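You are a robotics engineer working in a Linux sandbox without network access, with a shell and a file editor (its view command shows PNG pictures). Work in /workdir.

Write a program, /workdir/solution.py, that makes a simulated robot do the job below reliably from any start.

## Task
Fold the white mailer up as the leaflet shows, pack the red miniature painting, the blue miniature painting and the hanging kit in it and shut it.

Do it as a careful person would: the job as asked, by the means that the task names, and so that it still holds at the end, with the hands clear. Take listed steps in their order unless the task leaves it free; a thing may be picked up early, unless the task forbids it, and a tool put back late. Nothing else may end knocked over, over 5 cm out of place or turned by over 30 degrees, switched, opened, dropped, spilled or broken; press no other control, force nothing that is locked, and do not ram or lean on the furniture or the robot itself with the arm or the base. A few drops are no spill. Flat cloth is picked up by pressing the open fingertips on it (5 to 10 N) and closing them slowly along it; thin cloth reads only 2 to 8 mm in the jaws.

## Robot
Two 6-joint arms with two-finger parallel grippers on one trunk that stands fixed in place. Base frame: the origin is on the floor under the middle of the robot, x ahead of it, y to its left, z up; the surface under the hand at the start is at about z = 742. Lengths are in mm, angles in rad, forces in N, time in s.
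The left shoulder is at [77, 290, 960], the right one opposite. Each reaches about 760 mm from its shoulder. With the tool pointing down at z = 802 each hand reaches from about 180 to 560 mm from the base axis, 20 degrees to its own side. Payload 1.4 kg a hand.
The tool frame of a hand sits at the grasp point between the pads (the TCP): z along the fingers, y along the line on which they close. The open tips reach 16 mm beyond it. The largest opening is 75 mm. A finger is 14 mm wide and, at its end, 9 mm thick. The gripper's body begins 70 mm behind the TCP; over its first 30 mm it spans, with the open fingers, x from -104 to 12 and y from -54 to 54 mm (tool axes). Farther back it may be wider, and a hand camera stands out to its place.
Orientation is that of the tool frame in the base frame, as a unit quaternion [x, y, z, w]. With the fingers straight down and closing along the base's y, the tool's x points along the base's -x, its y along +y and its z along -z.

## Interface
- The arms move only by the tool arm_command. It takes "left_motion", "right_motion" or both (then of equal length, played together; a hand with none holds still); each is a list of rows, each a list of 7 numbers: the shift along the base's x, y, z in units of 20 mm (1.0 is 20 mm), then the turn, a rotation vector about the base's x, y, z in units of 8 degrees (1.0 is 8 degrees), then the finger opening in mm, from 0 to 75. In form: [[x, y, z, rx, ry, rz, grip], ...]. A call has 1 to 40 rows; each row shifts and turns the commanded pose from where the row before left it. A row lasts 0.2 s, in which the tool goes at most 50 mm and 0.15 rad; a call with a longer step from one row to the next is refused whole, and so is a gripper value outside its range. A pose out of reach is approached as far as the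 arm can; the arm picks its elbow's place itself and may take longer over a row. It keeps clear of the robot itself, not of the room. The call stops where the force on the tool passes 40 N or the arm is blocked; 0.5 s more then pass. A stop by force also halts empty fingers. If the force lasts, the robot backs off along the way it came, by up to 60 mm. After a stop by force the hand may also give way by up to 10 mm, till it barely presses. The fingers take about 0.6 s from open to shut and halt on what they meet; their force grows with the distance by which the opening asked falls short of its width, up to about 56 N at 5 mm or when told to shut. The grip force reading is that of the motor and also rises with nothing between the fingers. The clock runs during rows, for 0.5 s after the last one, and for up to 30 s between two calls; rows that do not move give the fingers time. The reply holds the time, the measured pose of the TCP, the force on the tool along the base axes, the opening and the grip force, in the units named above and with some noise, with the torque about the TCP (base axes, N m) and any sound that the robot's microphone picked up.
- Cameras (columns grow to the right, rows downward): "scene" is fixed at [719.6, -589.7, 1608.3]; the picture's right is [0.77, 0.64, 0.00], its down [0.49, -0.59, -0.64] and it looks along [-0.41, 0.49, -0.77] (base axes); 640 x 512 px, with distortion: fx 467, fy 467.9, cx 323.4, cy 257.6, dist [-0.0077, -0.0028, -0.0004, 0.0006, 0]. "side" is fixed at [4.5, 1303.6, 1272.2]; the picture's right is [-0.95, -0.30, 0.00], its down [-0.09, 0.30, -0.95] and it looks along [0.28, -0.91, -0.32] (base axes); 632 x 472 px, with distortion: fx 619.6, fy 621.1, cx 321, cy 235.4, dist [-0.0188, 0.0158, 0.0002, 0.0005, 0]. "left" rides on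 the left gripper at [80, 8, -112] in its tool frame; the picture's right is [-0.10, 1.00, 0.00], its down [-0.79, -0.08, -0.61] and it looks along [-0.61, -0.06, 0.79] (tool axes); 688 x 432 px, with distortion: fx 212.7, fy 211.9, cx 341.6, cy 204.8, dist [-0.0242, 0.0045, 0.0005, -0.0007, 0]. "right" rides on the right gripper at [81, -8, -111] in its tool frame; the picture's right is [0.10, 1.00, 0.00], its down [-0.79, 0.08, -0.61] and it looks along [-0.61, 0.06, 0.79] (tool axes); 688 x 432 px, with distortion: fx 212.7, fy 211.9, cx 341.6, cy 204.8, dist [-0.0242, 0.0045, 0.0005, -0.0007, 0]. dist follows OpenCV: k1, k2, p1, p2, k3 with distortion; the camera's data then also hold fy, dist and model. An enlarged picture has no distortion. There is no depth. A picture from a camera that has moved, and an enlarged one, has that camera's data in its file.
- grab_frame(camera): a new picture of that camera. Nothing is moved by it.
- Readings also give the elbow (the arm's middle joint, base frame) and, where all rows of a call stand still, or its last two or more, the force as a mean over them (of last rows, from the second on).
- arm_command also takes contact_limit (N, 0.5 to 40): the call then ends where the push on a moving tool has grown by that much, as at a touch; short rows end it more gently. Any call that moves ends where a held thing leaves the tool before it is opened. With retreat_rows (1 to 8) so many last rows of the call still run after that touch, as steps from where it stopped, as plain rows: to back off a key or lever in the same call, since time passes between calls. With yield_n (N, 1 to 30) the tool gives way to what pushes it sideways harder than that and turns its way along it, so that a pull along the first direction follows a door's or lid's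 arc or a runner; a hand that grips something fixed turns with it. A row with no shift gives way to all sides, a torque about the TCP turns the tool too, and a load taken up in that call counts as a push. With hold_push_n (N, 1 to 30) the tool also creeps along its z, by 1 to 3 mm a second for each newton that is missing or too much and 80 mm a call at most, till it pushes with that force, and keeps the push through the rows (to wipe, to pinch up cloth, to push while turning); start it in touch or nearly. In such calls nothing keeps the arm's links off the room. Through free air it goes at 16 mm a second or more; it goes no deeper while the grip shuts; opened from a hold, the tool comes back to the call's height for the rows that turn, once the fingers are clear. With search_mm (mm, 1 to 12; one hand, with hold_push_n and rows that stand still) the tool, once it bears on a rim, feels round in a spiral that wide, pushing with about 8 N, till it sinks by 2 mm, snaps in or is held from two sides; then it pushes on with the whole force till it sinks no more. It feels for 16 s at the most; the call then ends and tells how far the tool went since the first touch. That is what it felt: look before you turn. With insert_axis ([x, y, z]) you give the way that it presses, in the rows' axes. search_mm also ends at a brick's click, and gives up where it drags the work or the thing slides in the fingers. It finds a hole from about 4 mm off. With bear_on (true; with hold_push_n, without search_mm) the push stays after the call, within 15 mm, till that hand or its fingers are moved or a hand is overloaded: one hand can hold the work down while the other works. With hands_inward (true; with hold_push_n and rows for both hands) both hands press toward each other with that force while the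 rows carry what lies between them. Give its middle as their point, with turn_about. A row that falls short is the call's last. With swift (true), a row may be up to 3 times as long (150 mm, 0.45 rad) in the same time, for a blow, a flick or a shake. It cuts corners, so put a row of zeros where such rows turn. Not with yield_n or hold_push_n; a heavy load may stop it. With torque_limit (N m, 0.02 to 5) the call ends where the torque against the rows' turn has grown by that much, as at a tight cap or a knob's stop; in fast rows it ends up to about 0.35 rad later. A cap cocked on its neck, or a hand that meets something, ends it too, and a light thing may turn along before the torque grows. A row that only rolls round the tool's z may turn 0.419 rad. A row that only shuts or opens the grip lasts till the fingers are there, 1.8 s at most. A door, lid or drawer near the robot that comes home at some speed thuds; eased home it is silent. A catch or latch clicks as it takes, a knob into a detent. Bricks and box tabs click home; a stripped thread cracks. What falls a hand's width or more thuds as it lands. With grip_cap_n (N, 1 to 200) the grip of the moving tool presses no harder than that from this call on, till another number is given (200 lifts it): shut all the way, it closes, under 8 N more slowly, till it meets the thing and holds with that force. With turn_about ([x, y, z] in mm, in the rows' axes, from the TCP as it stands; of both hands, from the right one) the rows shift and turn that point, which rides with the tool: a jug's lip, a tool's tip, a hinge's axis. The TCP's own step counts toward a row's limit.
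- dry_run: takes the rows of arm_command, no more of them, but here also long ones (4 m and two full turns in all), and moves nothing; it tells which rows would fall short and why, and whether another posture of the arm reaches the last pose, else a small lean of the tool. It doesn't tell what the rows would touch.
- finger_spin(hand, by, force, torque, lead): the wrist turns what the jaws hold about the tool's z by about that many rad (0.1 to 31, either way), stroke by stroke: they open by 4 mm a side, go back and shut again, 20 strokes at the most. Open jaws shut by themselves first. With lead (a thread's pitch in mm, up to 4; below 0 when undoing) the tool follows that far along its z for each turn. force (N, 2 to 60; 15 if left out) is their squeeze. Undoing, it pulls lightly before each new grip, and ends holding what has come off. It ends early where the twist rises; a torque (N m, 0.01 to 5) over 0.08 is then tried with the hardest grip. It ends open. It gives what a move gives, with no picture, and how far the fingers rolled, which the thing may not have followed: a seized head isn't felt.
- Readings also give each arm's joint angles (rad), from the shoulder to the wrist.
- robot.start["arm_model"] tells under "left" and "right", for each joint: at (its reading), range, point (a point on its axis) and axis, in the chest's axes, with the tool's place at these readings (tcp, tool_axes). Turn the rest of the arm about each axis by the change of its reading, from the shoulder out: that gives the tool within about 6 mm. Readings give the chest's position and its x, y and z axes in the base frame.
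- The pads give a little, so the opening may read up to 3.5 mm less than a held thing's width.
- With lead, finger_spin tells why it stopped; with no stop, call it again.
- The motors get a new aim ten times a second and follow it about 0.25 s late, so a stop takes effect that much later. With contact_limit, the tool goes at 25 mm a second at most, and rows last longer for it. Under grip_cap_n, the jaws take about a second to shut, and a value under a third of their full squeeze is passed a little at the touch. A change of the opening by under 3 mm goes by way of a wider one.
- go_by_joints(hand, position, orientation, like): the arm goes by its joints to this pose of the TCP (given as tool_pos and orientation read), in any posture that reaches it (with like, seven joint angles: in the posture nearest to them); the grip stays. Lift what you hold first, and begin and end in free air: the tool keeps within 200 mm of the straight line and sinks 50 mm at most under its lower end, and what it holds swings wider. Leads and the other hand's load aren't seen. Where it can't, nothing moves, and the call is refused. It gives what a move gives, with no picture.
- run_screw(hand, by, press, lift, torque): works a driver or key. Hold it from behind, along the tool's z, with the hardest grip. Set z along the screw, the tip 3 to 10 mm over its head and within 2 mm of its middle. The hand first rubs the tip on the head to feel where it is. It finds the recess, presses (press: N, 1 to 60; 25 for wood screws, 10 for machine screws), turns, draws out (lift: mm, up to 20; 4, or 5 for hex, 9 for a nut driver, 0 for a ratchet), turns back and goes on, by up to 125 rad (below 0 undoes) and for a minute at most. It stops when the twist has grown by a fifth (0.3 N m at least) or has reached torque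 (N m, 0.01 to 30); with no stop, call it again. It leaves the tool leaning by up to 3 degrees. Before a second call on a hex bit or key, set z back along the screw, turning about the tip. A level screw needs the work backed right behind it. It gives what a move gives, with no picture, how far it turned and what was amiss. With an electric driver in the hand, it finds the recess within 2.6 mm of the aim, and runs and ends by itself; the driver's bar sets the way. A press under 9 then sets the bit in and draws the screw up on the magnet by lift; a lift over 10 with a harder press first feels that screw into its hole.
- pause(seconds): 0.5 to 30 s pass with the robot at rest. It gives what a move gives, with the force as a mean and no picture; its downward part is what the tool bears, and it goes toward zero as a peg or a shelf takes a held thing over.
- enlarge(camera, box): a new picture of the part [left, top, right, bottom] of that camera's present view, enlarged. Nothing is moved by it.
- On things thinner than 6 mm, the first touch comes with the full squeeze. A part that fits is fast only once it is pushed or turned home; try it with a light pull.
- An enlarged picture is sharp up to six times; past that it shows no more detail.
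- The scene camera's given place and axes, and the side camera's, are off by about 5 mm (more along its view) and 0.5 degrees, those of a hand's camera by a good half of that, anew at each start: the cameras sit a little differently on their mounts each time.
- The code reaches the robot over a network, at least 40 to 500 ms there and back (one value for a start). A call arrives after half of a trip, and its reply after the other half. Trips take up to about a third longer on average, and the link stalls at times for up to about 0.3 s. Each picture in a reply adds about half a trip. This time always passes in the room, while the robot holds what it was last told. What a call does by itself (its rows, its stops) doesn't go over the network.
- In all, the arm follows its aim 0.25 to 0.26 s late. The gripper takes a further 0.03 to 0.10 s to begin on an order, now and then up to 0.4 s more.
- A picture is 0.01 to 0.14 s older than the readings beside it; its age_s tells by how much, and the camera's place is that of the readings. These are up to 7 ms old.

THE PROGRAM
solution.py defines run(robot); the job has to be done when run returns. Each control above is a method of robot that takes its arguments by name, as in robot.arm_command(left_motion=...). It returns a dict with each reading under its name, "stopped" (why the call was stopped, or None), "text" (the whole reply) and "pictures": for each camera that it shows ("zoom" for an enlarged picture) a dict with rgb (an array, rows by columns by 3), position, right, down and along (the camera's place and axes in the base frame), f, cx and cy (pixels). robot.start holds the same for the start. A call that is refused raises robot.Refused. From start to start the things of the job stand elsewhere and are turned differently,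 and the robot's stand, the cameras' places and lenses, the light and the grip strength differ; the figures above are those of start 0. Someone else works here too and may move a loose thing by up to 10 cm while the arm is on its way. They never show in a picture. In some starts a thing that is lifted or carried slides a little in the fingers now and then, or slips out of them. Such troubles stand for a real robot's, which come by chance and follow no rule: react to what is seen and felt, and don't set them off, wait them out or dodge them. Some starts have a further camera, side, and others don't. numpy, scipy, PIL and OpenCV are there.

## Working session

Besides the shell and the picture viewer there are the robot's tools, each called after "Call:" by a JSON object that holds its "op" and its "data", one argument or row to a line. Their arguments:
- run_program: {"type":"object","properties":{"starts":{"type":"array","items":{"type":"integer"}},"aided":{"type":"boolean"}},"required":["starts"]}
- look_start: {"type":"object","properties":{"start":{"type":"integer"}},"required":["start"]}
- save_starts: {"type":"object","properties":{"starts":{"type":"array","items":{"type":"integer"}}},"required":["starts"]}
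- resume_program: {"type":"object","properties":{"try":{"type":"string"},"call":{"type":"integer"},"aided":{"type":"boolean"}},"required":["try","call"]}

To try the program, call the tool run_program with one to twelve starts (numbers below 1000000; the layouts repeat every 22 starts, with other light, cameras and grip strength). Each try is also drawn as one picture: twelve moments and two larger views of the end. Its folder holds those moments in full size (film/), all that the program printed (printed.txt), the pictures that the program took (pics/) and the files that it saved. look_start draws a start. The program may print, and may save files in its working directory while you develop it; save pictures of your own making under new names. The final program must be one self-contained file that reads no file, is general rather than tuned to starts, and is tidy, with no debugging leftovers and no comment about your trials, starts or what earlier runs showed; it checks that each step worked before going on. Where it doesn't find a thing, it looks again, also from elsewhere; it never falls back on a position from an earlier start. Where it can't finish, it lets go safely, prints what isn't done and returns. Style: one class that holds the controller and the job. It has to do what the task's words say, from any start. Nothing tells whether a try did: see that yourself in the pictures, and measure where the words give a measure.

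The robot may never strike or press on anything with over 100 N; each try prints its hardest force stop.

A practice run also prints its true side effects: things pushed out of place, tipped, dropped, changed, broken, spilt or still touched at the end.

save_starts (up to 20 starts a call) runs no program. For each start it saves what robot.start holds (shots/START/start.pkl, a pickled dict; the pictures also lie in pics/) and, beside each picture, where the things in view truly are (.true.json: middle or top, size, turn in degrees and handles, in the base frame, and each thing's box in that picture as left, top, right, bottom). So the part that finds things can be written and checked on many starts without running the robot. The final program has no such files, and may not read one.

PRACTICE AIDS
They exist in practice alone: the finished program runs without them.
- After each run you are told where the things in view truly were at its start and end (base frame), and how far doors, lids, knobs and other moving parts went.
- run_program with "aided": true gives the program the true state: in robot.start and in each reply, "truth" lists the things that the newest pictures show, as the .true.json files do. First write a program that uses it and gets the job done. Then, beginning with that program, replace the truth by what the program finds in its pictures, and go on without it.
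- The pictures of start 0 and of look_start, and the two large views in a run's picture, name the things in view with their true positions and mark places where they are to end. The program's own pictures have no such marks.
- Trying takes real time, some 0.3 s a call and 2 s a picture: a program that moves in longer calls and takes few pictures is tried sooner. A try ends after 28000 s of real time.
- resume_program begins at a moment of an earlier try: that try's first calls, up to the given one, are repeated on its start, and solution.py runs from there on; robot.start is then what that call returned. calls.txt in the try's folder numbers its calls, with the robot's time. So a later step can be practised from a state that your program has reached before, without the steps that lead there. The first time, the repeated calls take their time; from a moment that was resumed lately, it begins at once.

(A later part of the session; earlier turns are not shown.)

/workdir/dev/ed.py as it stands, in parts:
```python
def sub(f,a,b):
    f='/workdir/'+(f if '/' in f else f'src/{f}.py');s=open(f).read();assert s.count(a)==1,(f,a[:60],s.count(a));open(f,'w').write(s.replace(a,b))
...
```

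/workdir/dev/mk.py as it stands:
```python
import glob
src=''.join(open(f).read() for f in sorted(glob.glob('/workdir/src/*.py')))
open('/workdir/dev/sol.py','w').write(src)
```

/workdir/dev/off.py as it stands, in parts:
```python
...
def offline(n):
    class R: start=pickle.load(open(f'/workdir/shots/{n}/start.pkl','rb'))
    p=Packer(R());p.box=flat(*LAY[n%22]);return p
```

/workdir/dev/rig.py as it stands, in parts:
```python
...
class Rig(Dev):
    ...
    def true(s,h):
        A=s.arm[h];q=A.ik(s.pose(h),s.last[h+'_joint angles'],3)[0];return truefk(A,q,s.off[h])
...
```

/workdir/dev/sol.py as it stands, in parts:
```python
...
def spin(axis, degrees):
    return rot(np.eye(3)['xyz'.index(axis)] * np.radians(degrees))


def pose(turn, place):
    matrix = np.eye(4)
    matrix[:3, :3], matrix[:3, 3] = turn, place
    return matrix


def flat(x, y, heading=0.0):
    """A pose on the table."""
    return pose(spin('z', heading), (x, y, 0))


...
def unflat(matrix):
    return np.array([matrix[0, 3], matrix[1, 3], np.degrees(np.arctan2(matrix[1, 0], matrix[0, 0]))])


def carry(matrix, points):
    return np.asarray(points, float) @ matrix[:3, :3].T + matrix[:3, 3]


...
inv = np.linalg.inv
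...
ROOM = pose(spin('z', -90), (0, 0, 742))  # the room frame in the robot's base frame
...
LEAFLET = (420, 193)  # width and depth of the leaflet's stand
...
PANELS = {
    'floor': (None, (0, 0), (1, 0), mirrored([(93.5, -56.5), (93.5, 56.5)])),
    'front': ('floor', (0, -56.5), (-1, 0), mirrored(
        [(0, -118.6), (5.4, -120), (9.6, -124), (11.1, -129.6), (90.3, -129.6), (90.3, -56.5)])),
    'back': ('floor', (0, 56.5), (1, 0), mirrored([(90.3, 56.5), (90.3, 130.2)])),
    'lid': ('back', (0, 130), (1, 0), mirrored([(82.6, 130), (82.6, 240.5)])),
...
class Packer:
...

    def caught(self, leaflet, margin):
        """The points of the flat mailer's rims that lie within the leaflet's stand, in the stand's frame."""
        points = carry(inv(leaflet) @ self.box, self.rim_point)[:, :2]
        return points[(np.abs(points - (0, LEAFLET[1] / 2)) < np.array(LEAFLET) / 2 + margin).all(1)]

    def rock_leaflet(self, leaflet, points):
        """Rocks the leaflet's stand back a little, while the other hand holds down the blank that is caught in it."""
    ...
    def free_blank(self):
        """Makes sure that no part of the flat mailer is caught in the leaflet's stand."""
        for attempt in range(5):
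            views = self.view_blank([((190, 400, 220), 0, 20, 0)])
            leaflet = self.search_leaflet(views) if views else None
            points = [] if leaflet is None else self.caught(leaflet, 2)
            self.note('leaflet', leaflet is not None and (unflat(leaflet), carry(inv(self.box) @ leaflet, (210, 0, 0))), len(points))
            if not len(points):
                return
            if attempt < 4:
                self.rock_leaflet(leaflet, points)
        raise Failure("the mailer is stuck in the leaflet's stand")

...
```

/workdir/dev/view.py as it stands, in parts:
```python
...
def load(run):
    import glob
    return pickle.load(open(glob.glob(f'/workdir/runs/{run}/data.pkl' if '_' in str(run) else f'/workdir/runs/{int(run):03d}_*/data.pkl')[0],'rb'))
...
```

```bash
cd /workdir; cat src/e_goods.py src/f_lid.py src/g_job.py; cat dev/final.py dev/wrapper.py
```

```text
    # ------------------------------------------------------------ handling the goods

    def grasp(self, hand, turn, lean):
        """The tool's pose in the frame of one of the goods, with the jaws across its short side."""
        return flat(0, 0, turn) @ self.aim(hand, (0, 0, 3 + abs(lean) / 12), lean, 0, 90)

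    def elbow_room(self, hand, goal, card):
        """How good a pose is for taking or laying a thing. The far side of the table is shunned: the leaflet is there."""
        hull = self.hull(hand, goal, 75)
        if hull is None:
            return -99.0
        far = max((points[:, 1] - 0.35 * points[:, 2]).max() + radius for points, radius in hull.values())
        room = min(15, self.gap(hull, card) + 10, *(self.margin(hand, goal @ up(-back), 75) for back in (0, 80)))
        return room - max(0, far - 590) / 8

    def best_grasp(self, hand, place, leans, card):
        """The grasp that leaves the arm most room, and that room; of equal ones, that with the first lean."""
        grasps = [self.grasp(hand, turn, lean) for lean in leans for turn in (0, 180)]
        return max(((self.elbow_room(hand, place @ grasp, card), grasp) for grasp in grasps), key=lambda pair: pair[0])

    def seek(self, names):
        """Finds goods on the table, from more and more viewpoints."""
        missing = list(names)
        for stand in (REST, ((400, 380, 230), -10, 0, 0), ((200, 380, 230), 10, 15, 45), ((420, 330, 200), 0, -15, 90)):
            self.travel({hand: (self.aim(hand, *stand), 75) for hand in HANDS})
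            views = [self.picture(camera) for camera in (*HANDS, 'scene')]
            for name in missing[:]:
                fits = [fit for fit in (self.spot(view, name) for view in views) if fit and fit[1] < 6]
                if fits:
                    self.goods[name] = min(fits, key=lambda fit: fit[1])[0]
                    missing.remove(name)
            if not missing:
                return
        raise Failure(f'the {missing[0]} is not to be seen')

    def pick(self, name, packing):
        """Picks up one of the goods. Tells the hand, the grasp, and whether that is one for packing it."""
        card = self.card({})
        for _ in range(7):
            place = self.goods[name]
            hand = 'left' if place[0, 3] < self.box[0, 3] else 'right'
            room, grasp = self.best_grasp(hand, place, PACKING_LEANS, card)
            if not packing or room < 4:
                grasp = self.best_grasp(hand, place, LEANS, card)[1]
            self.travel({hand: (up(10) @ place @ grasp @ up(-80), 75)})
            fit = self.spot(self.picture(hand), name)
            if not fit or fit[1] > 4:
                self.seek([name])
                continue
            x, y, turn = unflat(inv(place) @ fit[0])
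            self.goods[name] = place @ flat(x, y, wrap(turn, 180))
            self.note('spotted', name, unflat(fit[0]), fit[1], room)
            if np.hypot(x, y) > 25 or abs(wrap(turn, 180)) > 25:
                continue
            goal = self.goods[name] @ grasp
            self.move({hand: goal @ up(-32)}, settle=1)
            self.move({hand: goal}, step=12)
            self.jaws(hand, 0, 25)
            self.load = hand, name, grasp
            self.move({hand: up(20) @ goal}, step=12)
            if self.holds():
                return hand, grasp, packing and room >= 4
            self.lay(goal)
        raise Failure(f'the {name} could not be picked up')

    def holds(self):
        hand, name, _ = self.load
        return abs(self.reading[f'{hand}_width'] + 1.5 - GOODS[name][0][1]) < 5

    def lay(self, goal):
        """Sets the held thing down on the table and draws the hand away."""
        hand = self.load[0]
        self.move({hand: goal}, step=15)
        self.jaws(hand, 75)
        self.load = None
        self.move({hand: [goal @ up(-30), up(20) @ goal @ up(-70)]})

    def parking(self, hand, name, grasp):
        """The tool's pose for laying one of the goods on a free part of the table, well to the side."""
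        others = [place[:2, 3] for other, place in self.goods.items() if other != name]
        card, choices = self.card({}), []
        points = np.concatenate([points[:, :2] for points, _ in card.values()])
        for spot in itertools.product((-400, -460, -520, -580) if hand == 'left' else (535, 580),
                                      np.arange(max(320, self.brink + 65), 521, 50)):
            free = min(norm(points - spot, axis=1).min() - 80, *(norm(other - spot) - 105 for other in others), 15)
            for heading in -SIGN[hand] * np.array([70, 110, 30]) if free > -20 else ():
                place = up(1) @ flat(*spot, heading)
                room = min(free, self.best_grasp(hand, place, PACKING_LEANS[:1], card)[0])
                choices += [(min(room, self.elbow_room(hand, goal, card)), goal)
                            for goal in (place @ grasp, place @ flat(0, 0, 180) @ grasp)]
            if choices and max(room for room, _ in choices) >= 15:
                break
        if not choices:
            raise Failure(f'there is no free place for the {name}')
        self.note('parking', max(room for room, _ in choices))
        return max(choices, key=lambda choice: choice[0])[1]

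    def park(self):
        """Puts the held thing aside."""
        hand = self.load[0]
        goal = self.parking(*self.load)
        self.move({hand: up(25) @ self.where(hand)})
        self.travel({hand: up(45) @ goal})
        self.lay(goal if self.holds() else up(40) @ goal)

    def clear_table(self):
        """Puts aside those goods that lie where the mailer is going to be turned and folded."""
        for _ in range(8):
            self.seek(GOODS)
            near = [name for name, place in self.goods.items() if -340 < place[0, 3] < 500]
            if not near:
                return
            self.pick(near[0], False)
            self.park()
        raise Failure('the table could not be cleared for folding')

    def lies_inside(self, hand, name, layer):
        """Tells whether the hand's camera sees the thing inside the mailer."""
        fit = self.spot(self.picture(hand), name, CARD + 16 * layer)
        self.note('inside', name, fit and (unflat(inv(self.box) @ fit[0]), fit[1]))
        return bool(fit) and (np.abs(unflat(inv(self.box) @ fit[0])[:2]) < (65, 42)).all()

    def pack(self, name, layer):
        """Lays one of the goods on the pile in the middle of the mailer."""
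        for _ in range(5):
            self.seek([name])
            hand, grasp, suitable = self.pick(name, True)
            if not suitable:
                self.park()
                continue
            goal = max((pose(spin('x', 7) @ spin('z', turn), (SIGN[hand] * 4, 11, 3)) @ grasp for turn in (0, 180)),
                       key=lambda goal: SIGN[hand] * goal[0, 0])
            beside, over, above = (pose(np.eye(3), (SIGN[hand] * x, y, z)) @ goal
                                   for x, y, z in ((230, -10, 25), (180, -10, 92), (0, 0, 92)))
            self.travel({hand: beside}, self.box)
            if self.holds():
                self.move({hand: [over, above]}, self.box, settle=1)
                self.note('above')
                if self.holds():
                    self.move({hand: [up(CARD + 16 * layer + height) @ goal for height in (10, -2)]}, self.box, step=12)
                    self.note('laid')
                    self.jaws(hand, GOODS[name][0][1] + 8)
                self.load = None
                self.move({hand: [up(CARD) @ above, (up(20) @ above, 75)]}, self.box, step=20, grip_cap_n=200)
                if self.lies_inside(hand, name, layer):
                    del self.goods[name]
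                    self.recheck('back')
                    return
            self.load = None
            self.move({hand: (up(20) @ over, 75)}, self.box, grip_cap_n=200)
        raise Failure(f'the {name} could not be packed')



    # ------------------------------------------------------------ shutting

    def astride(self, hand, name, bend, x, y, lean):
        """The pose with an upright panel between the jaws and the fingertips at a point of the flat blank."""
        motion = self.panel_poses({**self.bend, **bend})[name]
        return motion @ pose(spin('x', -90), (0, y, 0)) @ self.aim(hand, (x, 0, 0), lean, 0, 90)

    def crease_wing(self, hand):
        """Breaks the wing's crease by turning it in the jaws."""
        def at(angle, back=0):
            return self.astride(hand, f'{hand} wing', {f'{hand} wing': angle}, 112, 186, 55) @ up(-back)

        self.travel({hand: (at(0, 75), 60)}, self.box)
        self.move({hand: at(0)}, self.box, settle=1)
        self.jaws(hand, 0, 20)
        self.move({hand: [at(25), at(52), at(52), at(24)]}, self.box, turn=.1)
        self.move({hand: [(at(24), 60), at(24), at(24), at(24, 75)]}, self.box, grip_cap_n=200)
        self.bend[f'{hand} wing'] = 20
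        self.note('wing creased')

    def fold_wing(self, hand):
        """Swings the wing round with the near finger of the open jaws, then squeezes it against the lid."""
        def at(angle, force, off=0, x=131):
            return self.on_panel(hand, 'right wing', {'right wing': angle}, x, 186, off, force, 58, 0, 90, 75, -1)

        def around(x, y, opening):
            return flat(0, y) @ self.astride(hand, 'lid', {}, x, 186, 58), opening

        if self.bend[f'{hand} wing'] < 12:
            self.crease_wing(hand)
        start = self.bend[f'{hand} wing']
        self.travel({hand: at(start, 0, 18, 190)}, self.box)
        self.move({hand: at(start, 0, 18)}, self.box, settle=1)
        self.move({hand: [at(start, 0)] + [at(*stop) for stop in ((45, 1.8), (75, 2.7), (105, 3.4), (135, 4))
                                           if stop[0] > start]}, self.box, step=12)
        self.note('wing swept')
        self.move({hand: [around(46, 0, opening) for opening in (60, 40, 20)]}, self.box, step=8)
        self.jaws(hand, 0, 15)
        self.call('pause', seconds=4)
        self.note('wing over')
        self.move({hand: [around(46, 0, 75)] * 4 + [around(x, -33, 75) for x in (46, 80, 170)]},
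                  self.box, grip_cap_n=200)
        self.note('wing set')

    def crease_flap(self, hand):
        """Bends the flap over by turning it in the jaws."""
        def at(angle, back=0, lid=0):
            return self.astride(hand, 'flap', {'flap': angle, 'lid': self.bend['lid'] + lid}, 48, 268, 42) @ up(-back)

        start = self.bend['flap']
        self.travel({hand: (at(start, 70), 60)}, self.box)
        self.move({hand: at(start)}, self.box, settle=1)
        self.jaws(hand, 0, 20)
        self.move({hand: [at(angle, 0, lid) for angle, lid in ((20, 0), (40, -3), (65, -6), (91, -10))
                          if angle > start or angle > 90]}, self.box, turn=.1)
        self.call('pause', seconds=30)
        self.note('flap over')
        self.move({hand: [at(52), (at(52), 60), at(52), at(52), at(52, 70)]}, self.box, grip_cap_n=200)
        self.note('flap set')

    def fold_until(self, hand, name, fold, wanted, enough):
        """Folds one of the lid's panels till it stays at about the wanted angle, and finds out where it stays."""
        for _ in range(3):
            if self.bend[name] < wanted - 8:
                fold(hand)
                self.look({'lid': self.bend['lid'], name: wanted}, [hand])
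        if self.bend[name] < enough:
            raise Failure(f'the {name} does not stay folded')

    def ready_lid(self):
        """Folds the wings and the flap in, while the other hand holds the front wall."""
        for hand in HANDS[::-1]:
            self.grab_front(OTHER[hand], CLOSE_BY)
            self.fold_until(hand, f'{hand} wing', self.fold_wing, 102, 84)
            if hand == 'left':
                self.fold_until(hand, 'flap', self.crease_flap, 50, 35)
            self.let_go(OTHER[hand])
            self.recheck('lid')
            self.mark(f'{hand} wing')

    def corner(self, lid, flap, near, far, gaps=(0, 0), forces=(0, 0), lean=45, x=5):
        """A stop with the left jaws astride the flap's crease: one fingertip on the flap, the other on the lid."""
        poses = self.panel_poses({**self.bend, 'back': 90, 'lid': lid, 'flap': flap})
        first, second = (carry(poses[name], (0, 240.5 + along, -CARD / 2 - gap))
                         for name, along, gap in zip(('flap', 'lid'), (near, -far), gaps))
        chord, push = second - first, forces[0] * poses['flap'][:3, 2] + forces[1] * poses['lid'][:3, 2]
        frame = pose(spin('x', np.degrees(np.arctan2(chord[2], chord[1]))), (first + second) / 2)
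        opening = min(75, norm(chord))
        goal = frame @ self.aim('left', (x, (opening - norm(chord)) / 2, 0), lean, 0, 90, 0, 6)
        return Stop(goal, opening, push, opening / 2 * (forces[1] - forces[0]) / (sum(forces) + 0.01))

    def on_lid(self, lid, force, pitch, opening=75):
        return self.on_panel('left', 'lid', {'back': 90, 'lid': lid}, 5, 200, 0, force, 35, pitch, 90, opening, 1)

    def lower_lid(self):
        """The left jaws take the lid and its flap down by their corner; the right fingers back the mailer."""
        def on_flap(lid, flap, along, force, lean, off=0, x=5):
            return self.on_panel('left', 'flap', {'back': 90, 'lid': lid, 'flap': flap}, x, 240.5 + along, off, force,
                                 lean, -3, 90, 75, -1)

        def backing(x, off):
            return self.touch('right', np.array([x, 58 + off, 22]), np.array([0, 1, 0]), 0, 58, -10)

        self.travel({'right': backing(130, 20), 'left': on_flap(-6, 50, 46, 0, 48, 20, 110)}, self.box)
        self.move({'right': backing(10, 14), 'left': on_flap(-6, 50, 46, 0, 48, 20)}, self.box)
        self.move({'right': backing(10, 2)}, self.box, step=6, settle=1)
        self.note('backed')
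        stops = [on_flap(*stop) for stop in ((-6, 53, 46, 0, 48), (1, 63, 46, 1.4, 48), (6, 76, 46, 2.6, 48),
                                             (6, 90, 45, 3.8, 46), (3, 104, 44, 4.6, 45))]
        stops += [self.corner(*stop) for stop in ((5, 120, 50, 32, (0, 5), (5.5, 0)), (22, 128, 49, 38, (0, 0), (6, 4.5)),
                                                  (38, 128, 47, 43, (0, 0), (6, 4)), (52, 128, 43, 45, (0, 0), (6, 4.5)),
                                                  (64, 126, 37, 45, (0, 0), (6, 5)))]
        for number, stop in enumerate(stops + [self.on_lid(69, 4, 20, 60), self.on_lid(79, 4, 8), self.on_lid(85, 5, 4)]):
            self.move({'left': stop}, self.box, step=10, turn=.08)
            self.note(f'lid {number}')
        self.call('pause', seconds=5)
        self.move({'right': [backing(10, 15), backing(130, 25)],
                   'left': [self.on_lid(87, 0, 4), up(60) @ self.on_lid(87, 0, 4).pose]}, self.box, step=15)

    def press_lid(self):
        self.travel({'left': (up(25) @ self.on_lid(self.bend['lid'] - 3, 0, 8).pose, 75)}, self.box)
        self.move({'left': [self.on_lid(self.bend['lid'], 2, 8), self.on_lid(90, 10, 4)]}, self.box, step=8)
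        self.call('pause', seconds=5)
        self.move({'left': [self.on_lid(90, 0, 4), up(60) @ self.on_lid(90, 0, 4).pose]}, self.box, step=15)

    def shut(self):
        """Brings the lid down between the side walls, with its wings and its flap inside."""
        for _ in range(4):
            if self.bend['lid'] > 62:
                self.press_lid()
            else:
                self.lower_lid()
            self.bend['flap'] = 87
            self.look({'lid': 92})
            if self.bend['back'] + self.bend['lid'] > 176:
                return
            self.recheck('flap', 'left wing', 'right wing')
        raise Failure('the lid does not shut')


    # ------------------------------------------------------------ the job

    def get_ready(self):
        for hand in HANDS:
            self.anchor(hand)
        self.free_blank()
        if not any(self.calibrate() for _ in range(3)):
            raise Failure('the cameras could not be matched with the arms')
        self.sync()
        self.clear_table()
        self.recheck()

    def pack_all(self):
        for layer, name in enumerate(GOODS):
            self.pack(name, layer)

    def let_all_go(self):
        """Sets down what is held and takes the hands clear."""
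        if self.load and self.holds():
            self.park()
        self.play({hand: [(self.read_pose(hand), None), *[(self.read_pose(hand), 75)] * 4,
                          (up(30) @ self.read_pose(hand) @ up(-60), 75)] for hand in HANDS}, step=15, grip_cap_n=200)
        self.rest()

    def steps(self):
        return [(self.get_ready, 'finding the things'), (self.raise_front, 'lifting the front wall'),
                (self.stand_walls, 'standing the front and back walls up'), (self.fold_ends, 'folding the side walls'),
                (self.pack_all, 'packing'), (self.ready_lid, 'folding the wings and the flap'),
                (self.shut, 'shutting the lid')]

    def work(self):
        steps = self.steps()
        try:
            while steps:
                steps[0][0]()
                self.mark(steps.pop(0)[0].__name__)
        except (Failure, self.robot.Refused) as failure:
            print(f'Stopped: {failure}. Not done: {", ".join(words for _, words in steps)}.')
            with contextlib.suppress(Failure, self.robot.Refused):
                self.let_all_go()
        else:
            print('The mailer is folded, packed and shut.')


def run(robot):
    Packer(robot).work()
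"""Builds the self-contained solution from src/."""
import glob, re, sys
src = ''.join(open(f).read() for f in sorted(glob.glob('/workdir/src/*.py')))
if '-n' in sys.argv:
    src = src.replace("""    def note(self, *words):
        pass

    mark = sync = note
""", """    def note(self, *words):
        if words[:1] == ('seen',):
            fit = words[1]
            words = (f'seen ev{fit.evidence:.0f} s{fit.share:.2f}', unflat(fit.box).round(),
                     *[f'{name}:{fit.bend[name]:.0f}' for name in {'back': 0, **words[2]}])
        with np.printoptions(precision=1, suppress=True, linewidth=200):
            print(f"[{self.reading['time']:.0f}] c{self.clicks}", *words)

    mark = sync = note
""")
    open('/workdir/solution.py', 'w').write(src)
    sys.exit()
src = src.replace("self.mark(steps.pop(0)[0].__name__)", "steps.pop(0)")
src = src.replace("""    def note(self, *words):
        pass

    mark = sync = note
""", "")
src = re.sub(r"^ *self\.(note|mark|sync)\(.*\)\n", "", src, flags=re.M)
src = src.replace("for number, stop in enumerate(stops + [self.on_lid(69, 4, 20, 60), self.on_lid(79, 4, 8), self.on_lid(85, 5, 4)]):",
                  "for stop in stops + [self.on_lid(69, 4, 20, 60), self.on_lid(79, 4, 8), self.on_lid(85, 5, 4)]:")
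src = src.replace("for worth, stances, hand, flick", "for _, stances, hand, flick")
src = re.sub(r"\n{3,}(    [#d@])", r"\n\n\1", src)
src = re.sub(r"([^\n])\n(    # -----)", r"\1\n\n\2", src)
open(sys.argv[1] if len(sys.argv) > 1 else '/workdir/solution.py', 'w').write(src)
compile(src, 'solution.py', 'exec')
print(len(src.splitlines()), 'lines; long:', sum(len(l) > 120 for l in src.splitlines()))
import sys; sys.path.insert(0,'/workdir/dev')
from h import *
def run(robot): main(robot,job)
def job(d):
    d.BLIND=1
    d.work()
```

```bash
cd /workdir; ls shots | head -50; ls runs | tail -15; cat dev/x99.py; cat dev/h.py; cat dev/off.py
```

```text
0
1
10
11
12
13
14
15
16
17
18
19
2
20
21
22
23
24
25
26
27
28
29
3
30
31
32
33
34
35
36
37
38
39
4
5
6
7
8
9
094_start130
094_start131
095_start111
095_start121
096_start18
096_start4
097_start18
098_start18
098_start40
098_start62
098_start84
099_start106
099_start26
099_start40
099_start62
import sys; sys.path.insert(0,'/workdir/dev')
from h import *
class D(Dev):
    REP=0
    def tr(s,tag=''):
        L=s.things.get('leaflet')
        if L: P=room(L)@flat(0,-96.5)
        print(f'  [{s.reading["time"]:.0f}]',tag,'box',unflat(s.tb),*(('leaf',unflat(P),'corner',carry(inv(s.tb)@P,(210,0,0))[:2]) if L else ()),{sh(k):v for k,v in s.tang.items() if abs(v)>1.5})
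def run(robot): main(robot,job,cls=D)
def job(d):
    d.BLIND=1
    for h in HANDS: d.anchor(h)
    d.free_blank(); d.rest(); d.picture('scene'); d.tr('end')
import sys,os,glob,pickle,subprocess
sys.path.insert(0,'/workdir/dev')
from sol import *
np.set_printoptions(precision=1,suppress=True,linewidth=170)
NAMES={'front wall':'front','back wall':'back','lid flap':'flap','tuck flap':'flap','lid':'lid'}
def pname(n):
    n=n.replace('white mailer','').strip()
    return NAMES.get(n,n.replace('outer wall','outer').replace('inner wall','inner').replace('wall top','top').replace('lid wing','wing'))
def sh(n): return {'front':'F','back':'B','lid':'L','flap':'T'}.get(n,''.join(w[0] for w in n.split()))
def room(t): return inv(ROOM)@pose(spin('z',t['yaw']),[*t['centre'][:2],742])
class Dev(Packer):
    clicks=0
    KEEP=('robot','out','pics','marks')
    def __init__(s,robot,resume=None):
        s.out=open('log.txt','w',buffering=1);sys.stdout=s.out;s.pics=[];s.marks={}
        if resume:
            run,name=resume;f=glob.glob(f'/workdir/runs/{run:03d}_*/marks.pkl' if isinstance(run,int) else f'/workdir/runs/{run}*/marks.pkl')[0]
            s.marks=pickle.load(open(f,'rb'));s.__dict__.update(pickle.loads(s.marks[name]));s.robot=robot
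            if not isinstance(s.adrift,set): s.adrift=set(HANDS)
            old=dict(s.reading);s.reading.update({k:v for k,v in robot.start.items() if k!='pictures'})
            print('resumed',name,s.n,[norm(np.subtract(old[h+'_tool_pos'],s.reading[h+'_tool_pos'])).round(1) for h in HANDS])
            s.marks={k:v for k,v in s.marks.items() if pickle.loads(v)['n']<=s.n}
        else:
            super().__init__(robot);s.cams=list(robot.start['pictures']);s.n=0;s.tb=None;s.tang={}
    def rebase(s,n):
        s.n=n;s.adrift=set(HANDS);s.grip={h:75 for h in HANDS};s.command={h:s.read_pose(h) for h in HANDS};s.look()
    def mark(s,name):
        s.marks[name]=pickle.dumps({k:v for k,v in s.__dict__.items() if k not in s.KEEP});print(f'== {name} call {s.n} t={s.reading["time"]}')
        pickle.dump(s.marks,open('marks.pkl','wb'))
    def call(s,control,**a):
        r=super().call(control,**a);s.n+=1;s.last=r if control!='grab_frame' else None
        extra=[l for l in r.get('text','').split('\n') if any(w in l for w in('sound','short by','hear','click','thud'))]
        if control!='dry_run' and (r.get('stopped') or extra): print('   !!',s.n,r.get('stopped'),extra)
        if r.get('truth'):
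            t=r['truth'];s.seen={pname(x['name']):x['now'] for x in t if 'now' in x};s.tang.update(s.seen)
            for x in t:
                if x['name']=='white mailer': s.tb=room(x);s.tilt=x['tilt']
            s.things={x['name']:x for x in t}
        return r
    def picture(s,camera,tag=''):
        v=super().picture(camera)
        s.pics.append(dict({k:x for k,x in v.items() if k!='colour'},tag=tag or getattr(s,'tag',''),tb=s.tb,tang=dict(s.tang),seen=getattr(s,'seen',{}),things=getattr(s,'things',{}),box=s.box,bend=dict(s.bend),hands={h:(s.where(h),s.reading[h+'_width']) for h in HANDS}))
        return v
    def note(s,*w):
        if w[0]=='seen':
            f=w[1];s.pics[-1]['exp']=w[2]
            if s.tb is None: return print(f'   seen ev{f.evidence:.0f} s{f.share:.2f}',unflat(f.box).round(),*[f'{sh(k)}:{f.bend[k]:.0f}' for k in {'back':0,**w[2]}])
            e=unflat(inv(getattr(s,'gauge',np.eye(4))@s.tb)@f.box);bad=[f'{sh(k)}{s.tang[k]:.0f}:{f.bend[k]-s.tang[k]:+.0f}' for k in PANELS if k in s.tang and abs(f.bend[k]-s.tang[k])>(2.5 if k=='back' else 8)]
            if bad or max(abs(e))>3 or f.share<.42: print(f'   SEEN L{s.nl} ev{f.evidence:.0f} s{f.share:.2f}',e.round(),*bad)
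            return
        if len(w)==1 and isinstance(w[0],str):
            if getattr(s,'REP',1): s.rep(w[0])
            return s.see(w[0],**getattr(s,'K',dict(X=(0,0,60),size=560)))
        if len(w)==2 and isinstance(w[1],str) and w[1] in HANDS: return s.rep(w[0],[w[1]])
        print('  ',*[round(x,2) if isinstance(x,float) else x for x in w])
    def zoom(s,cam='scene',X=(40,0,50),size=400,tag=''):
        if not hasattr(s,'fixed'): s.fixed={}
        if cam not in s.fixed: s.fixed[cam]={k:x for k,x in Packer.picture(s,cam).items() if k not in('colour',)}
        p=s.fixed[cam];X=carry(s.box,X);u=s.project(p,X);w=size*p['f']/norm(X-p['pose'][:3,3])/2
        H,W=p['rgb'].shape[:2];h=w*H/W;u=np.clip(u,[w,h],[W-w,H-h])
        r=s.call('enlarge',camera=cam,box=[int(b) for b in(u[0]-w,u[1]-h,u[0]+w,u[1]+h)])
        s.pics.append(dict(rgb=list(r['pictures'].values())[0]['rgb'],tag=tag,camera=cam+'z'));s.tr(tag)
    def close_up(s,cam,tag):
        if not hasattr(s,'fixed'): s.fixed={}
        if cam not in s.fixed: s.fixed[cam]={k:x for k,x in Packer.picture(s,cam).items() if k not in('colour',)}
        p=s.fixed[cam];X=carry(s.box,(0,50,40));u=s.project(p,X);w=680*p['f']/norm(X-p['pose'][:3,3])/2
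        H,W=p['rgb'].shape[:2];h=w*H/W;u=np.clip(u,[w,h],[W-w,H-h])
        r=s.call('enlarge',camera=cam,box=[int(b) for b in(u[0]-w,u[1]-h,u[0]+w,u[1]+h)])
        v=dict(list(r['pictures'].values())[0],camera=cam)
        v['pose']=inv(ROOM)@pose(Rotation.from_matrix(np.array([v['right'],v['down'],v['along']]).T).as_matrix(),v['position'])
        s.pics.append(dict(v,tag=tag,tb=s.tb,tang=dict(s.tang),seen=getattr(s,'seen',{}),things=getattr(s,'things',{}),box=s.box,bend=dict(s.bend)))
    def tr(s,tag=''):
        if s.tb is None: return
        print(f'    #{len(s.pics)-1} {tag}',*[f'{sh(k)}={v:.0f}'+('' if k in s.seen else '?') for k,v in s.tang.items() if abs(v)>=1],'| dM',unflat(inv(s.box)@getattr(s,'gauge',np.eye(4))@s.tb),f'tilt{s.tilt}' if s.tilt else '')
    def see(s,tag='',cam='side',**k):
        if cam=='side' and 'side' not in getattr(s,'cams',['side']): cam='scene'
        if getattr(s,'BLIND',0) and tag!='look': return s.tr(tag)
        old=dict(s.tang)
        if cam in('side','scene'):
            s.zoom(cam,tag=tag,**k);ch={sh(k):(old[k],v) for k,v in s.tang.items() if abs(v-old.get(k,v))>4}
            if ch: print('STALE',ch)
        else: s.picture(cam,tag);s.tr(tag)
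    def rep(s,tag='',hands=HANDS):
        o=[]
        for h in hands:
            P=inv(s.box)@s.where(h);R=(ROOM@s.box)[:3,:3].T
            o.append(f"{h[0]}:{carry(P,(0,0,16))} l{np.degrees(np.arctan2(-SIGN[h]*P[0,2],-P[2,2])):.0f} p{np.degrees(np.arcsin(P[1,2])):.0f} F{R@np.array(s.reading[h+'_ft_force'])} w{s.reading[h+'_width']}")
        print(f"[{s.reading['time']:.0f}] {tag}",*o)
    def sync(s):
        if s.tb is not None: s.gauge=s.box@inv(s.tb)

    def look(s,expected,hands=HANDS):
        s.nl=getattr(s,'nl',0)+1;s.tag=f'L{s.nl} look';s.exp=dict(expected)
        try: super().look(expected,hands)
        finally: s.tag=''
        if s.tb is not None: s.tr('look')

    def save(s):
        pickle.dump(dict(pics=s.pics,gauge=getattr(s,'gauge',None),errors=s.errors),open('data.pkl','wb'));s.out.flush()
def main(robot,job,resume=None,cls=Dev):
    d=cls(robot,resume)
    try: job(d)
    except Exception:
        import traceback;traceback.print_exc(file=d.out)
    finally: d.save()
import sys; sys.path.insert(0,'/workdir/dev')
from sol import *
import pickle
np.set_printoptions(precision=1,suppress=True,linewidth=170)
LAY=dict(enumerate([(20,410,-65),(-16,373,-11),(37,421,39),(122,451,98),(7,469,1),(175,412,73),(86,425,3),(31,417,-56),(-11,463,-49),(39,394,-8),(-164,415,-41),(-12,418,-14),(36,367,144),(42,454,-50),(-118,402,82),(68,415,22),(49,402,-45),(-80,456,61),(-9,413,5),(56,489,-34),(53,463,-29),(56,391,14)]))
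def offline(n):
    class R: start=pickle.load(open(f'/workdir/shots/{n}/start.pkl','rb'))
    p=Packer(R());p.box=flat(*LAY[n%22]);return p
```

```bash
cd /workdir; cat > dev/t40.py <<'E'
from off import *
import json
for n in range(22):
    p=offline(n)
    T={}
    for f in glob.glob(f'/workdir/shots/{n}/pics/*.true.json') if (glob:=__import__('glob')) else ():
        d=json.load(open(f))
        for t in (d if isinstance(d,list) else d.get('things',d)):
            if isinstance(t,dict) and 'name' in t: T[t['name']]=t
    if 'leaflet' not in T: print(n,list(T)[:5]); continue
    def room(t): return inv(ROOM)@pose(spin('z',t['yaw']),[*t['centre'][:2],742])
    L=room(T['leaflet'])@flat(0,-96.5); p.box=room(T['white mailer'])
    pts=carry(inv(L)@p.box,p.rim_point)[:,:2]
    depth=(np.array(LEAFLET)/2-np.abs(pts-(0,96.5))).min(1)
    print(n,unflat(p.box),unflat(L),'depth %.1f'%depth.max(),[int((depth>-m).sum()) for m in (0,2,5,10)],list(PANELS)[p.rim_panel[depth.argmax()]],pts[depth.argmax()])
E
cd dev; python3 mk.py; python3 t40.py
```

```text
0 ['white mailer', 'red miniature painting', 'white mailer inside', 'blue miniature painting', 'hanging kit']
1 ['white mailer', 'red miniature painting', 'white mailer inside', 'blue miniature painting', 'hanging kit']
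2 ['white mailer', 'red miniature painting', 'white mailer inside', 'blue miniature painting', 'hanging kit']
3 ['white mailer', 'red miniature painting', 'white mailer inside', 'blue miniature painting', 'hanging kit']
4 ['white mailer', 'red miniature painting', 'white mailer inside', 'blue miniature painting', 'hanging kit']
5 ['white mailer', 'red miniature painting', 'white mailer inside', 'blue miniature painting', 'hanging kit']
6 ['white mailer', 'red miniature painting', 'white mailer inside', 'blue miniature painting', 'hanging kit']
7 ['white mailer', 'red miniature painting', 'white mailer inside', 'blue miniature painting', 'hanging kit']
8 ['white mailer', 'red miniature painting', 'white mailer inside', 'blue miniature painting', 'hanging kit']
9 ['white mailer', 'red miniature painting', 'white mailer inside', 'blue miniature painting', 'hanging kit']
10 ['white mailer', 'red miniature painting', 'white mailer inside', 'blue miniature painting', 'hanging kit']
11 ['white mailer', 'red miniature painting', 'white mailer inside', 'blue miniature painting', 'hanging kit']
12 ['white mailer', 'red miniature painting', 'white mailer inside', 'blue miniature painting', 'hanging kit']
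13 ['white mailer', 'red miniature painting', 'white mailer inside', 'blue miniature painting', 'hanging kit']
14 ['white mailer', 'red miniature painting', 'white mailer inside', 'blue miniature painting', 'hanging kit']
15 ['white mailer', 'red miniature painting', 'white mailer inside', 'blue miniature painting', 'hanging kit']
16 ['white mailer', 'red miniature painting', 'white mailer inside', 'blue miniature painting', 'hanging kit']
17 ['white mailer', 'red miniature painting', 'white mailer inside', 'blue miniature painting', 'hanging kit']
18 ['white mailer', 'red miniature painting', 'white mailer inside', 'blue miniature painting', 'hanging kit']
19 ['white mailer', 'red miniature painting', 'white mailer inside', 'blue miniature painting', 'hanging kit']
20 ['white mailer', 'red miniature painting', 'white mailer inside', 'blue miniature painting', 'hanging kit']
21 ['white mailer', 'red miniature painting', 'white mailer inside', 'blue miniature painting', 'hanging kit']
```

```bash
cd /workdir; ls runs/094_start131 runs/094_start131/pics | head -40; cat runs/094_start131/printed.txt | head -30; ls runs | grep -E "start(21|43|109|131|65)$"; grep -l leaflet shots/*/pics/*.true.json | head
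```

```text
runs/094_start131:
calls.txt
film
film.png
pics
printed.txt
solution.py

runs/094_start131/pics:
000_left.json
000_left.png
000_right.json
000_right.png
000_scene.json
000_scene.png
000_side.json
000_side.png
004_left.json
004_left.png
005_right.json
005_right.png
006_scene.json
006_scene.png
008_left.json
008_left.png
009_right.json
009_right.png
012_left.json
012_left.png
013_right.json
013_right.png
014_scene.json
014_scene.png
016_left.json
016_left.png
017_right.json
017_right.png
020_left.json
020_left.png
021_right.json
[8] c0 calibrated 2 [0.4 0.7] [ 56.1 408.8  15.9]
[8] c0 leaflet (array([-307.9,  662.9,   -3.9]), [1, 8, 23])
[77] c0 calibrated 18 [1.9 1.8 2.  2.7 1.6 2.6 2.4 2.5 1.7 1.6 2.2 2.5 2.2 2.4 2.8 2.8 2.8 1.9] [ 41.5 405.7  15. ]
[77] c0
[94] c0 spotted red miniature painting [-258.   306.4   18.1] 0.6759861253723312 15.0
[101] c0 parking 15
[115] c0 spotted blue miniature painting [-211.8  528.8   94.4] 1.3078743352146083 15.0
[122] c0 parking 15
[137] c0 spotted hanging kit [393.  422.3  44.4] 0.5352995033160566 15.0
[144] c0 parking 15
[159] c0 seen ev536 s0.87 [ 42. 406.  15.] back:0
[159] c0 get_ready
[159] c0 plan 39.61359875820277 [('right', 1, -20, 0), (40, -20, 45)] (0, 0, -24)
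[207] c0 flicked
[212] c0 stroked
[220] c0 seen ev491 s0.83 [ 42. 407.  15.] back:0 front:55
[220] c0 raise_front
[220] c0 drag ('right', -15, 0) 17 17
[247] c0 seen ev487 s0.92 [147. 422.  89.] back:0 front:58
[247] c0 drag ('right', 30, 0) 3 3
[261] c0 seen ev205 s0.88 [148. 422.  89.] back:0
[277] c0 rolled
[286] c0 down
[297] c0 over
[330] c0 back set
[345] c0 free
[354] c0 over
[387] c0 front set
[392] c0 seen ev421 s0.69 [148. 427.  90.] back:84 front:94 left front ear:-37 left back ear:-25 right front ear:-39 right back ear:-26
[392] c0 walls
028_start21
094_start109
094_start131
```

```bash
cd /workdir; for r in 099_start40 099_start62 099_start106 098_start18 098_start40 098_start62 098_start84 099_start26; do echo == $r; grep -E "calibrated|leaflet|end|!!" runs/$r/log.txt | head -14; done; head -2 runs/094_start109/printed.txt
```

```text
== 099_start40
   calibrated 2 [0.3 0.8] [ -8.8 408.    5.9]
   leaflet (array([-372.6,  614.9,   -5. ]), array([-134.6,  203.5,    0. ])) 4
   !! 13 stopped in row 6 (right hand): the force on the tool passed its limit at 40 N (the readings are from after the stop); the commanded pose is now the measured one []
   !! 15 stopped in row 1 (right hand): the force on the tool passed its limit at 40 N (the readings are from after the stop); the commanded pose is now the measured one []
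   calibrated 2 [0.3 0.4] [-34.7 412.3 -16. ]
   leaflet (array([-372. ,  634.2,   -5.2]), array([-179.2,  159.6,    0. ])) 0
  [51] end box [-34. 417. -17.] {}
== 099_start62
   calibrated 2 [0.3 0.7] [ -7.1 406.5   6.1]
   leaflet (array([-372.5,  612.4,   -4.8]), array([-135.1,  203.8,    0. ])) 4
   !! 14 stopped in row 2 (right hand): the force on the tool passed its limit at 40 N (the readings are from after the stop); the commanded pose is now the measured one []
   calibrated 2 [0.3 0.3] [-34.5 434.4 -23.3]
   leaflet (array([-365.4,  638. ,   -5.1]), array([-185.1,  121.6,    0. ])) 0
  [50] end box [-35. 441. -24.] {}
== 099_start106
   calibrated 2 [0.3 0.4] [ -9.7 411.9   6.8]
   leaflet (array([-376.9,  614.1,   -4.7]), array([-134.8,  202.4,    0. ])) 5
   !! 15 stopped in row 1 (right hand): the arm was blocked (hand on something outside); the commanded pose is now the measured one []
   !! 17 stopped in row 2 (right hand): the force on the tool passed its limit at 40 N (the readings are from after the stop); the commanded pose is now the measured one []
   calibrated 2 [0.3 0.3] [-30.5 415.8  -5.6]
   leaflet (array([-379. ,  636.5,   -6.6]), array([-158.3,  182.1,    0. ])) 0
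  [56] end box [-28. 419.  -7.] {}
== 098_start18
   calibrated 2 [0.3 0.3] [ -8.9 413.5   7. ]
   !! 23 stopped in row 2 (right hand): the force on the tool passed its limit at 40 N (the readings are from after the stop); the commanded pose is now the measured one []
== 098_start40
   calibrated 2 [0.3 0.8] [ -8.9 407.9   5.9]
   !! 17 stopped in row 3 (right hand): the force on the tool passed its limit at 40 N (the readings are from after the stop); the commanded pose is now the measured one []
   !! 21 stopped in row 2 (right hand): the arm was blocked (hand on something outside); the commanded pose is now the measured one []
   !! 25 stopped in row 2 (right hand): the force on the tool passed its limit at 40 N (the readings are from after the stop); the commanded pose is now the measured one []
   !! 27 stopped in row 21 (right hand): the arm was blocked (hand on something outside); the commanded pose is now the measured one []
== 098_start62
   calibrated 2 [0.3 0.6] [ -7.1 406.5   6.2]
   !! 23 stopped in row 2 (right hand): the arm was blocked (hand on something outside); the commanded pose is now the measured one []
   !! 25 stopped in row 20 (right hand): the arm was blocked (hand on something outside); the commanded pose is now the measured one []
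== 098_start84
   calibrated 2 [0.2 0.4] [ -8.  410.2   6.8]
   !! 21 stopped in row 2 (right hand): the force on the tool passed its limit at 40 N (the readings are from after the stop); the commanded pose is now the measured one []
== 099_start26
   calibrated 2 [0.2 0.1] [  1.8 470.7   5.7]
   leaflet (array([-349.9,  618.7,    5.7]), array([-125.3,  182. ,    0. ])) 11
   !! 14 stopped in row 2 (right hand): the arm was blocked (hand on something outside); the commanded pose is now the measured one []
   !! 15 stopped in row 20 (right hand): the arm was blocked (hand on something outside); the commanded pose is now the measured one []
   !! 16 stopped in row 20 (right hand): the arm was blocked (hand on something outside); the commanded pose is now the measured one []
   !! 17 stopped in row 20 (right hand): the force on the tool passed its limit at 40 N (the readings are from after the stop); the commanded pose is now the measured one []
   calibrated 2 [0.2 0.1] [ -6.6 469.8   6.1]
   leaflet (array([-299.6,  627.4,    2.6]), array([-64.8, 175.1,   0. ])) 66
   !! 31 None ['right hand out of reach, approached as far as the arm can: row 8 (row 8: the arm would meet the other arm; short by 25.0 mm and 0.052 rad)']
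   !! 32 None ['right hand out of reach, approached as far as the arm can: row 1 (row 1: the arm would meet the other arm; short by 12.0 mm and 0.0 rad)']
   !! 35 stopped in row 1 (right hand): the arm was blocked (hand on something outside); the commanded pose is now the measured one []
   !! 38 stopped in row 1 (right hand): the force on the tool passed its limit at 40 N (the readings are from after the stop); the commanded pose is now the measured one []
   !! 39 None ['left hand out of reach, approached as far as the arm can: row 5 (row 5: the arm would meet the other arm; short by 12.0 mm and 0.0 rad)', 'right hand out of reach, approached as far as the arm can: row 5 (row 5: the arm would meet the other arm; short by 13.0 mm and 0.0 rad)']
   calibrated 2 [0.2 0.1] [ -1.9 469.1  12.2]
[8] c0 calibrated 2 [0.4 0.6] [ 54.8 413.4  15.9]
[8] c0 leaflet (array([-309. ,  667.3,   -4.1]), [1, 8, 23])
```

```bash
cd /workdir/dev; cat > t40.py <<'E'
from off import *
p=offline(0)
for nm,b,l in [('18',(-8.8,408,5.9),(-372.6,614.9,-5)),('18',(-7.1,406.5,6.1),(-372.5,612.4,-4.8)),('18',(-9.7,411.9,6.8),(-376.9,614.1,-4.7)),('21',(54.8,413.4,15.9),(-309,667.3,-4.1)),('21',(56.1,408.8,15.9),(-307.9,662.9,-3.9)),('4',(1.8,470.7,5.7),(-349.9,618.7,5.7)),('4',(-6.6,469.8,6.1),(-299.6,627.4,2.6))]:
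    p.box=flat(*b);L=flat(*l)
    pts=carry(inv(L)@p.box,p.rim_point)[:,:2]
    depth=(np.array(LEAFLET)/2-np.abs(pts-(0,96.5))).min(1)
    print(nm,'depth %.1f'%depth.max(),[int((depth>-m).sum()) for m in (-3,0,2,5,10)],list(PANELS)[p.rim_panel[depth.argmax()]],pts[depth.argmax()])
E
python3 t40.py
```

```text
18 depth 6.3 [2, 4, 4, 6, 8] left wing [199.6   6.3]
18 depth 6.1 [2, 4, 4, 6, 8] left wing [200.5   6.1]
18 depth 7.4 [3, 4, 5, 6, 8] left wing [199.8   7.4]
21 depth 0.1 [0, 1, 3, 6, 8] flap [209.9  18.7]
21 depth -0.2 [0, 0, 3, 5, 8] flap [210.2  17.8]
4 depth 20.6 [9, 10, 11, 11, 14] left wing [189.4  20.8]
4 depth 46.1 [60, 63, 66, 69, 75] left wing [162.7  46.1]
```

```bash
cd /workdir/dev; cat ed.py; cat > /tmp/e.py <<'E'
import sys; sys.path.insert(0,'/workdir/dev')
from ed import *
sub('d_cal','''    def caught(self, leaflet, margin):''','''    def caught(self, leaflet):''')
sub('d_cal','''np.array(LEAFLET) / 2 + margin).all(1)]''','''np.array(LEAFLET) / 2 - 3).all(1)]''')
sub('d_cal','''        for attempt in range(5):
            views = self.view_blank''','''        for attempt in range(3):
            views = self.view_blank''')
sub('d_cal','self.caught(leaflet, 2)','self.caught(leaflet)')
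sub('d_cal','''            if attempt < 4:
                self.rock_leaflet(leaflet, points)''','''            if attempt == 2 or points[:, 1].max() > 18:
                break
            self.rock_leaflet(leaflet, points)''')
E
python3 /tmp/e.py
python3 - <<'E'
s=open('/workdir/dev/final.py').read()
s=s.replace('''            print(f"[{self.reading['time']:.0f}] c{self.clicks}", *words)''','''            print(f"[{self.reading['time']:.0f}] c{self.clicks}", *words, file=open('notes.txt', 'a'))''')
open('/workdir/dev/final.py','w').write(s)
E
python3 final.py -n; grep -n "notes.txt" ../solution.py; python3 -c "
import ast;ast.parse(open('/workdir/solution.py').read())"
```

```text
def sub(f,a,b):
    f='/workdir/'+(f if '/' in f else f'src/{f}.py');s=open(f).read();assert s.count(a)==1,(f,a[:60],s.count(a));open(f,'w').write(s.replace(a,b))
def fn(f,name,new):
    """replace a method (with its decorator) by new text"""
    import re
    f='/workdir/'+(f if '/' in f else f'src/{f}.py');s=open(f).read();m=re.search(r'(    @staticmethod\n)?    def '+name+r'\(',s);assert m,name
    e=re.compile(r'\n    (@staticmethod|def |# ----)').search(s,m.end());j=e.start()+1 if e else len(s)
    open(f,'w').write(s[:m.start()]+(new.strip('\n')+('\n\n' if e else '\n') if new else '')+s[j:])
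902:            print(f"[{self.reading['time']:.0f}] c{self.clicks}", *words, file=open('notes.txt', 'a'))
```

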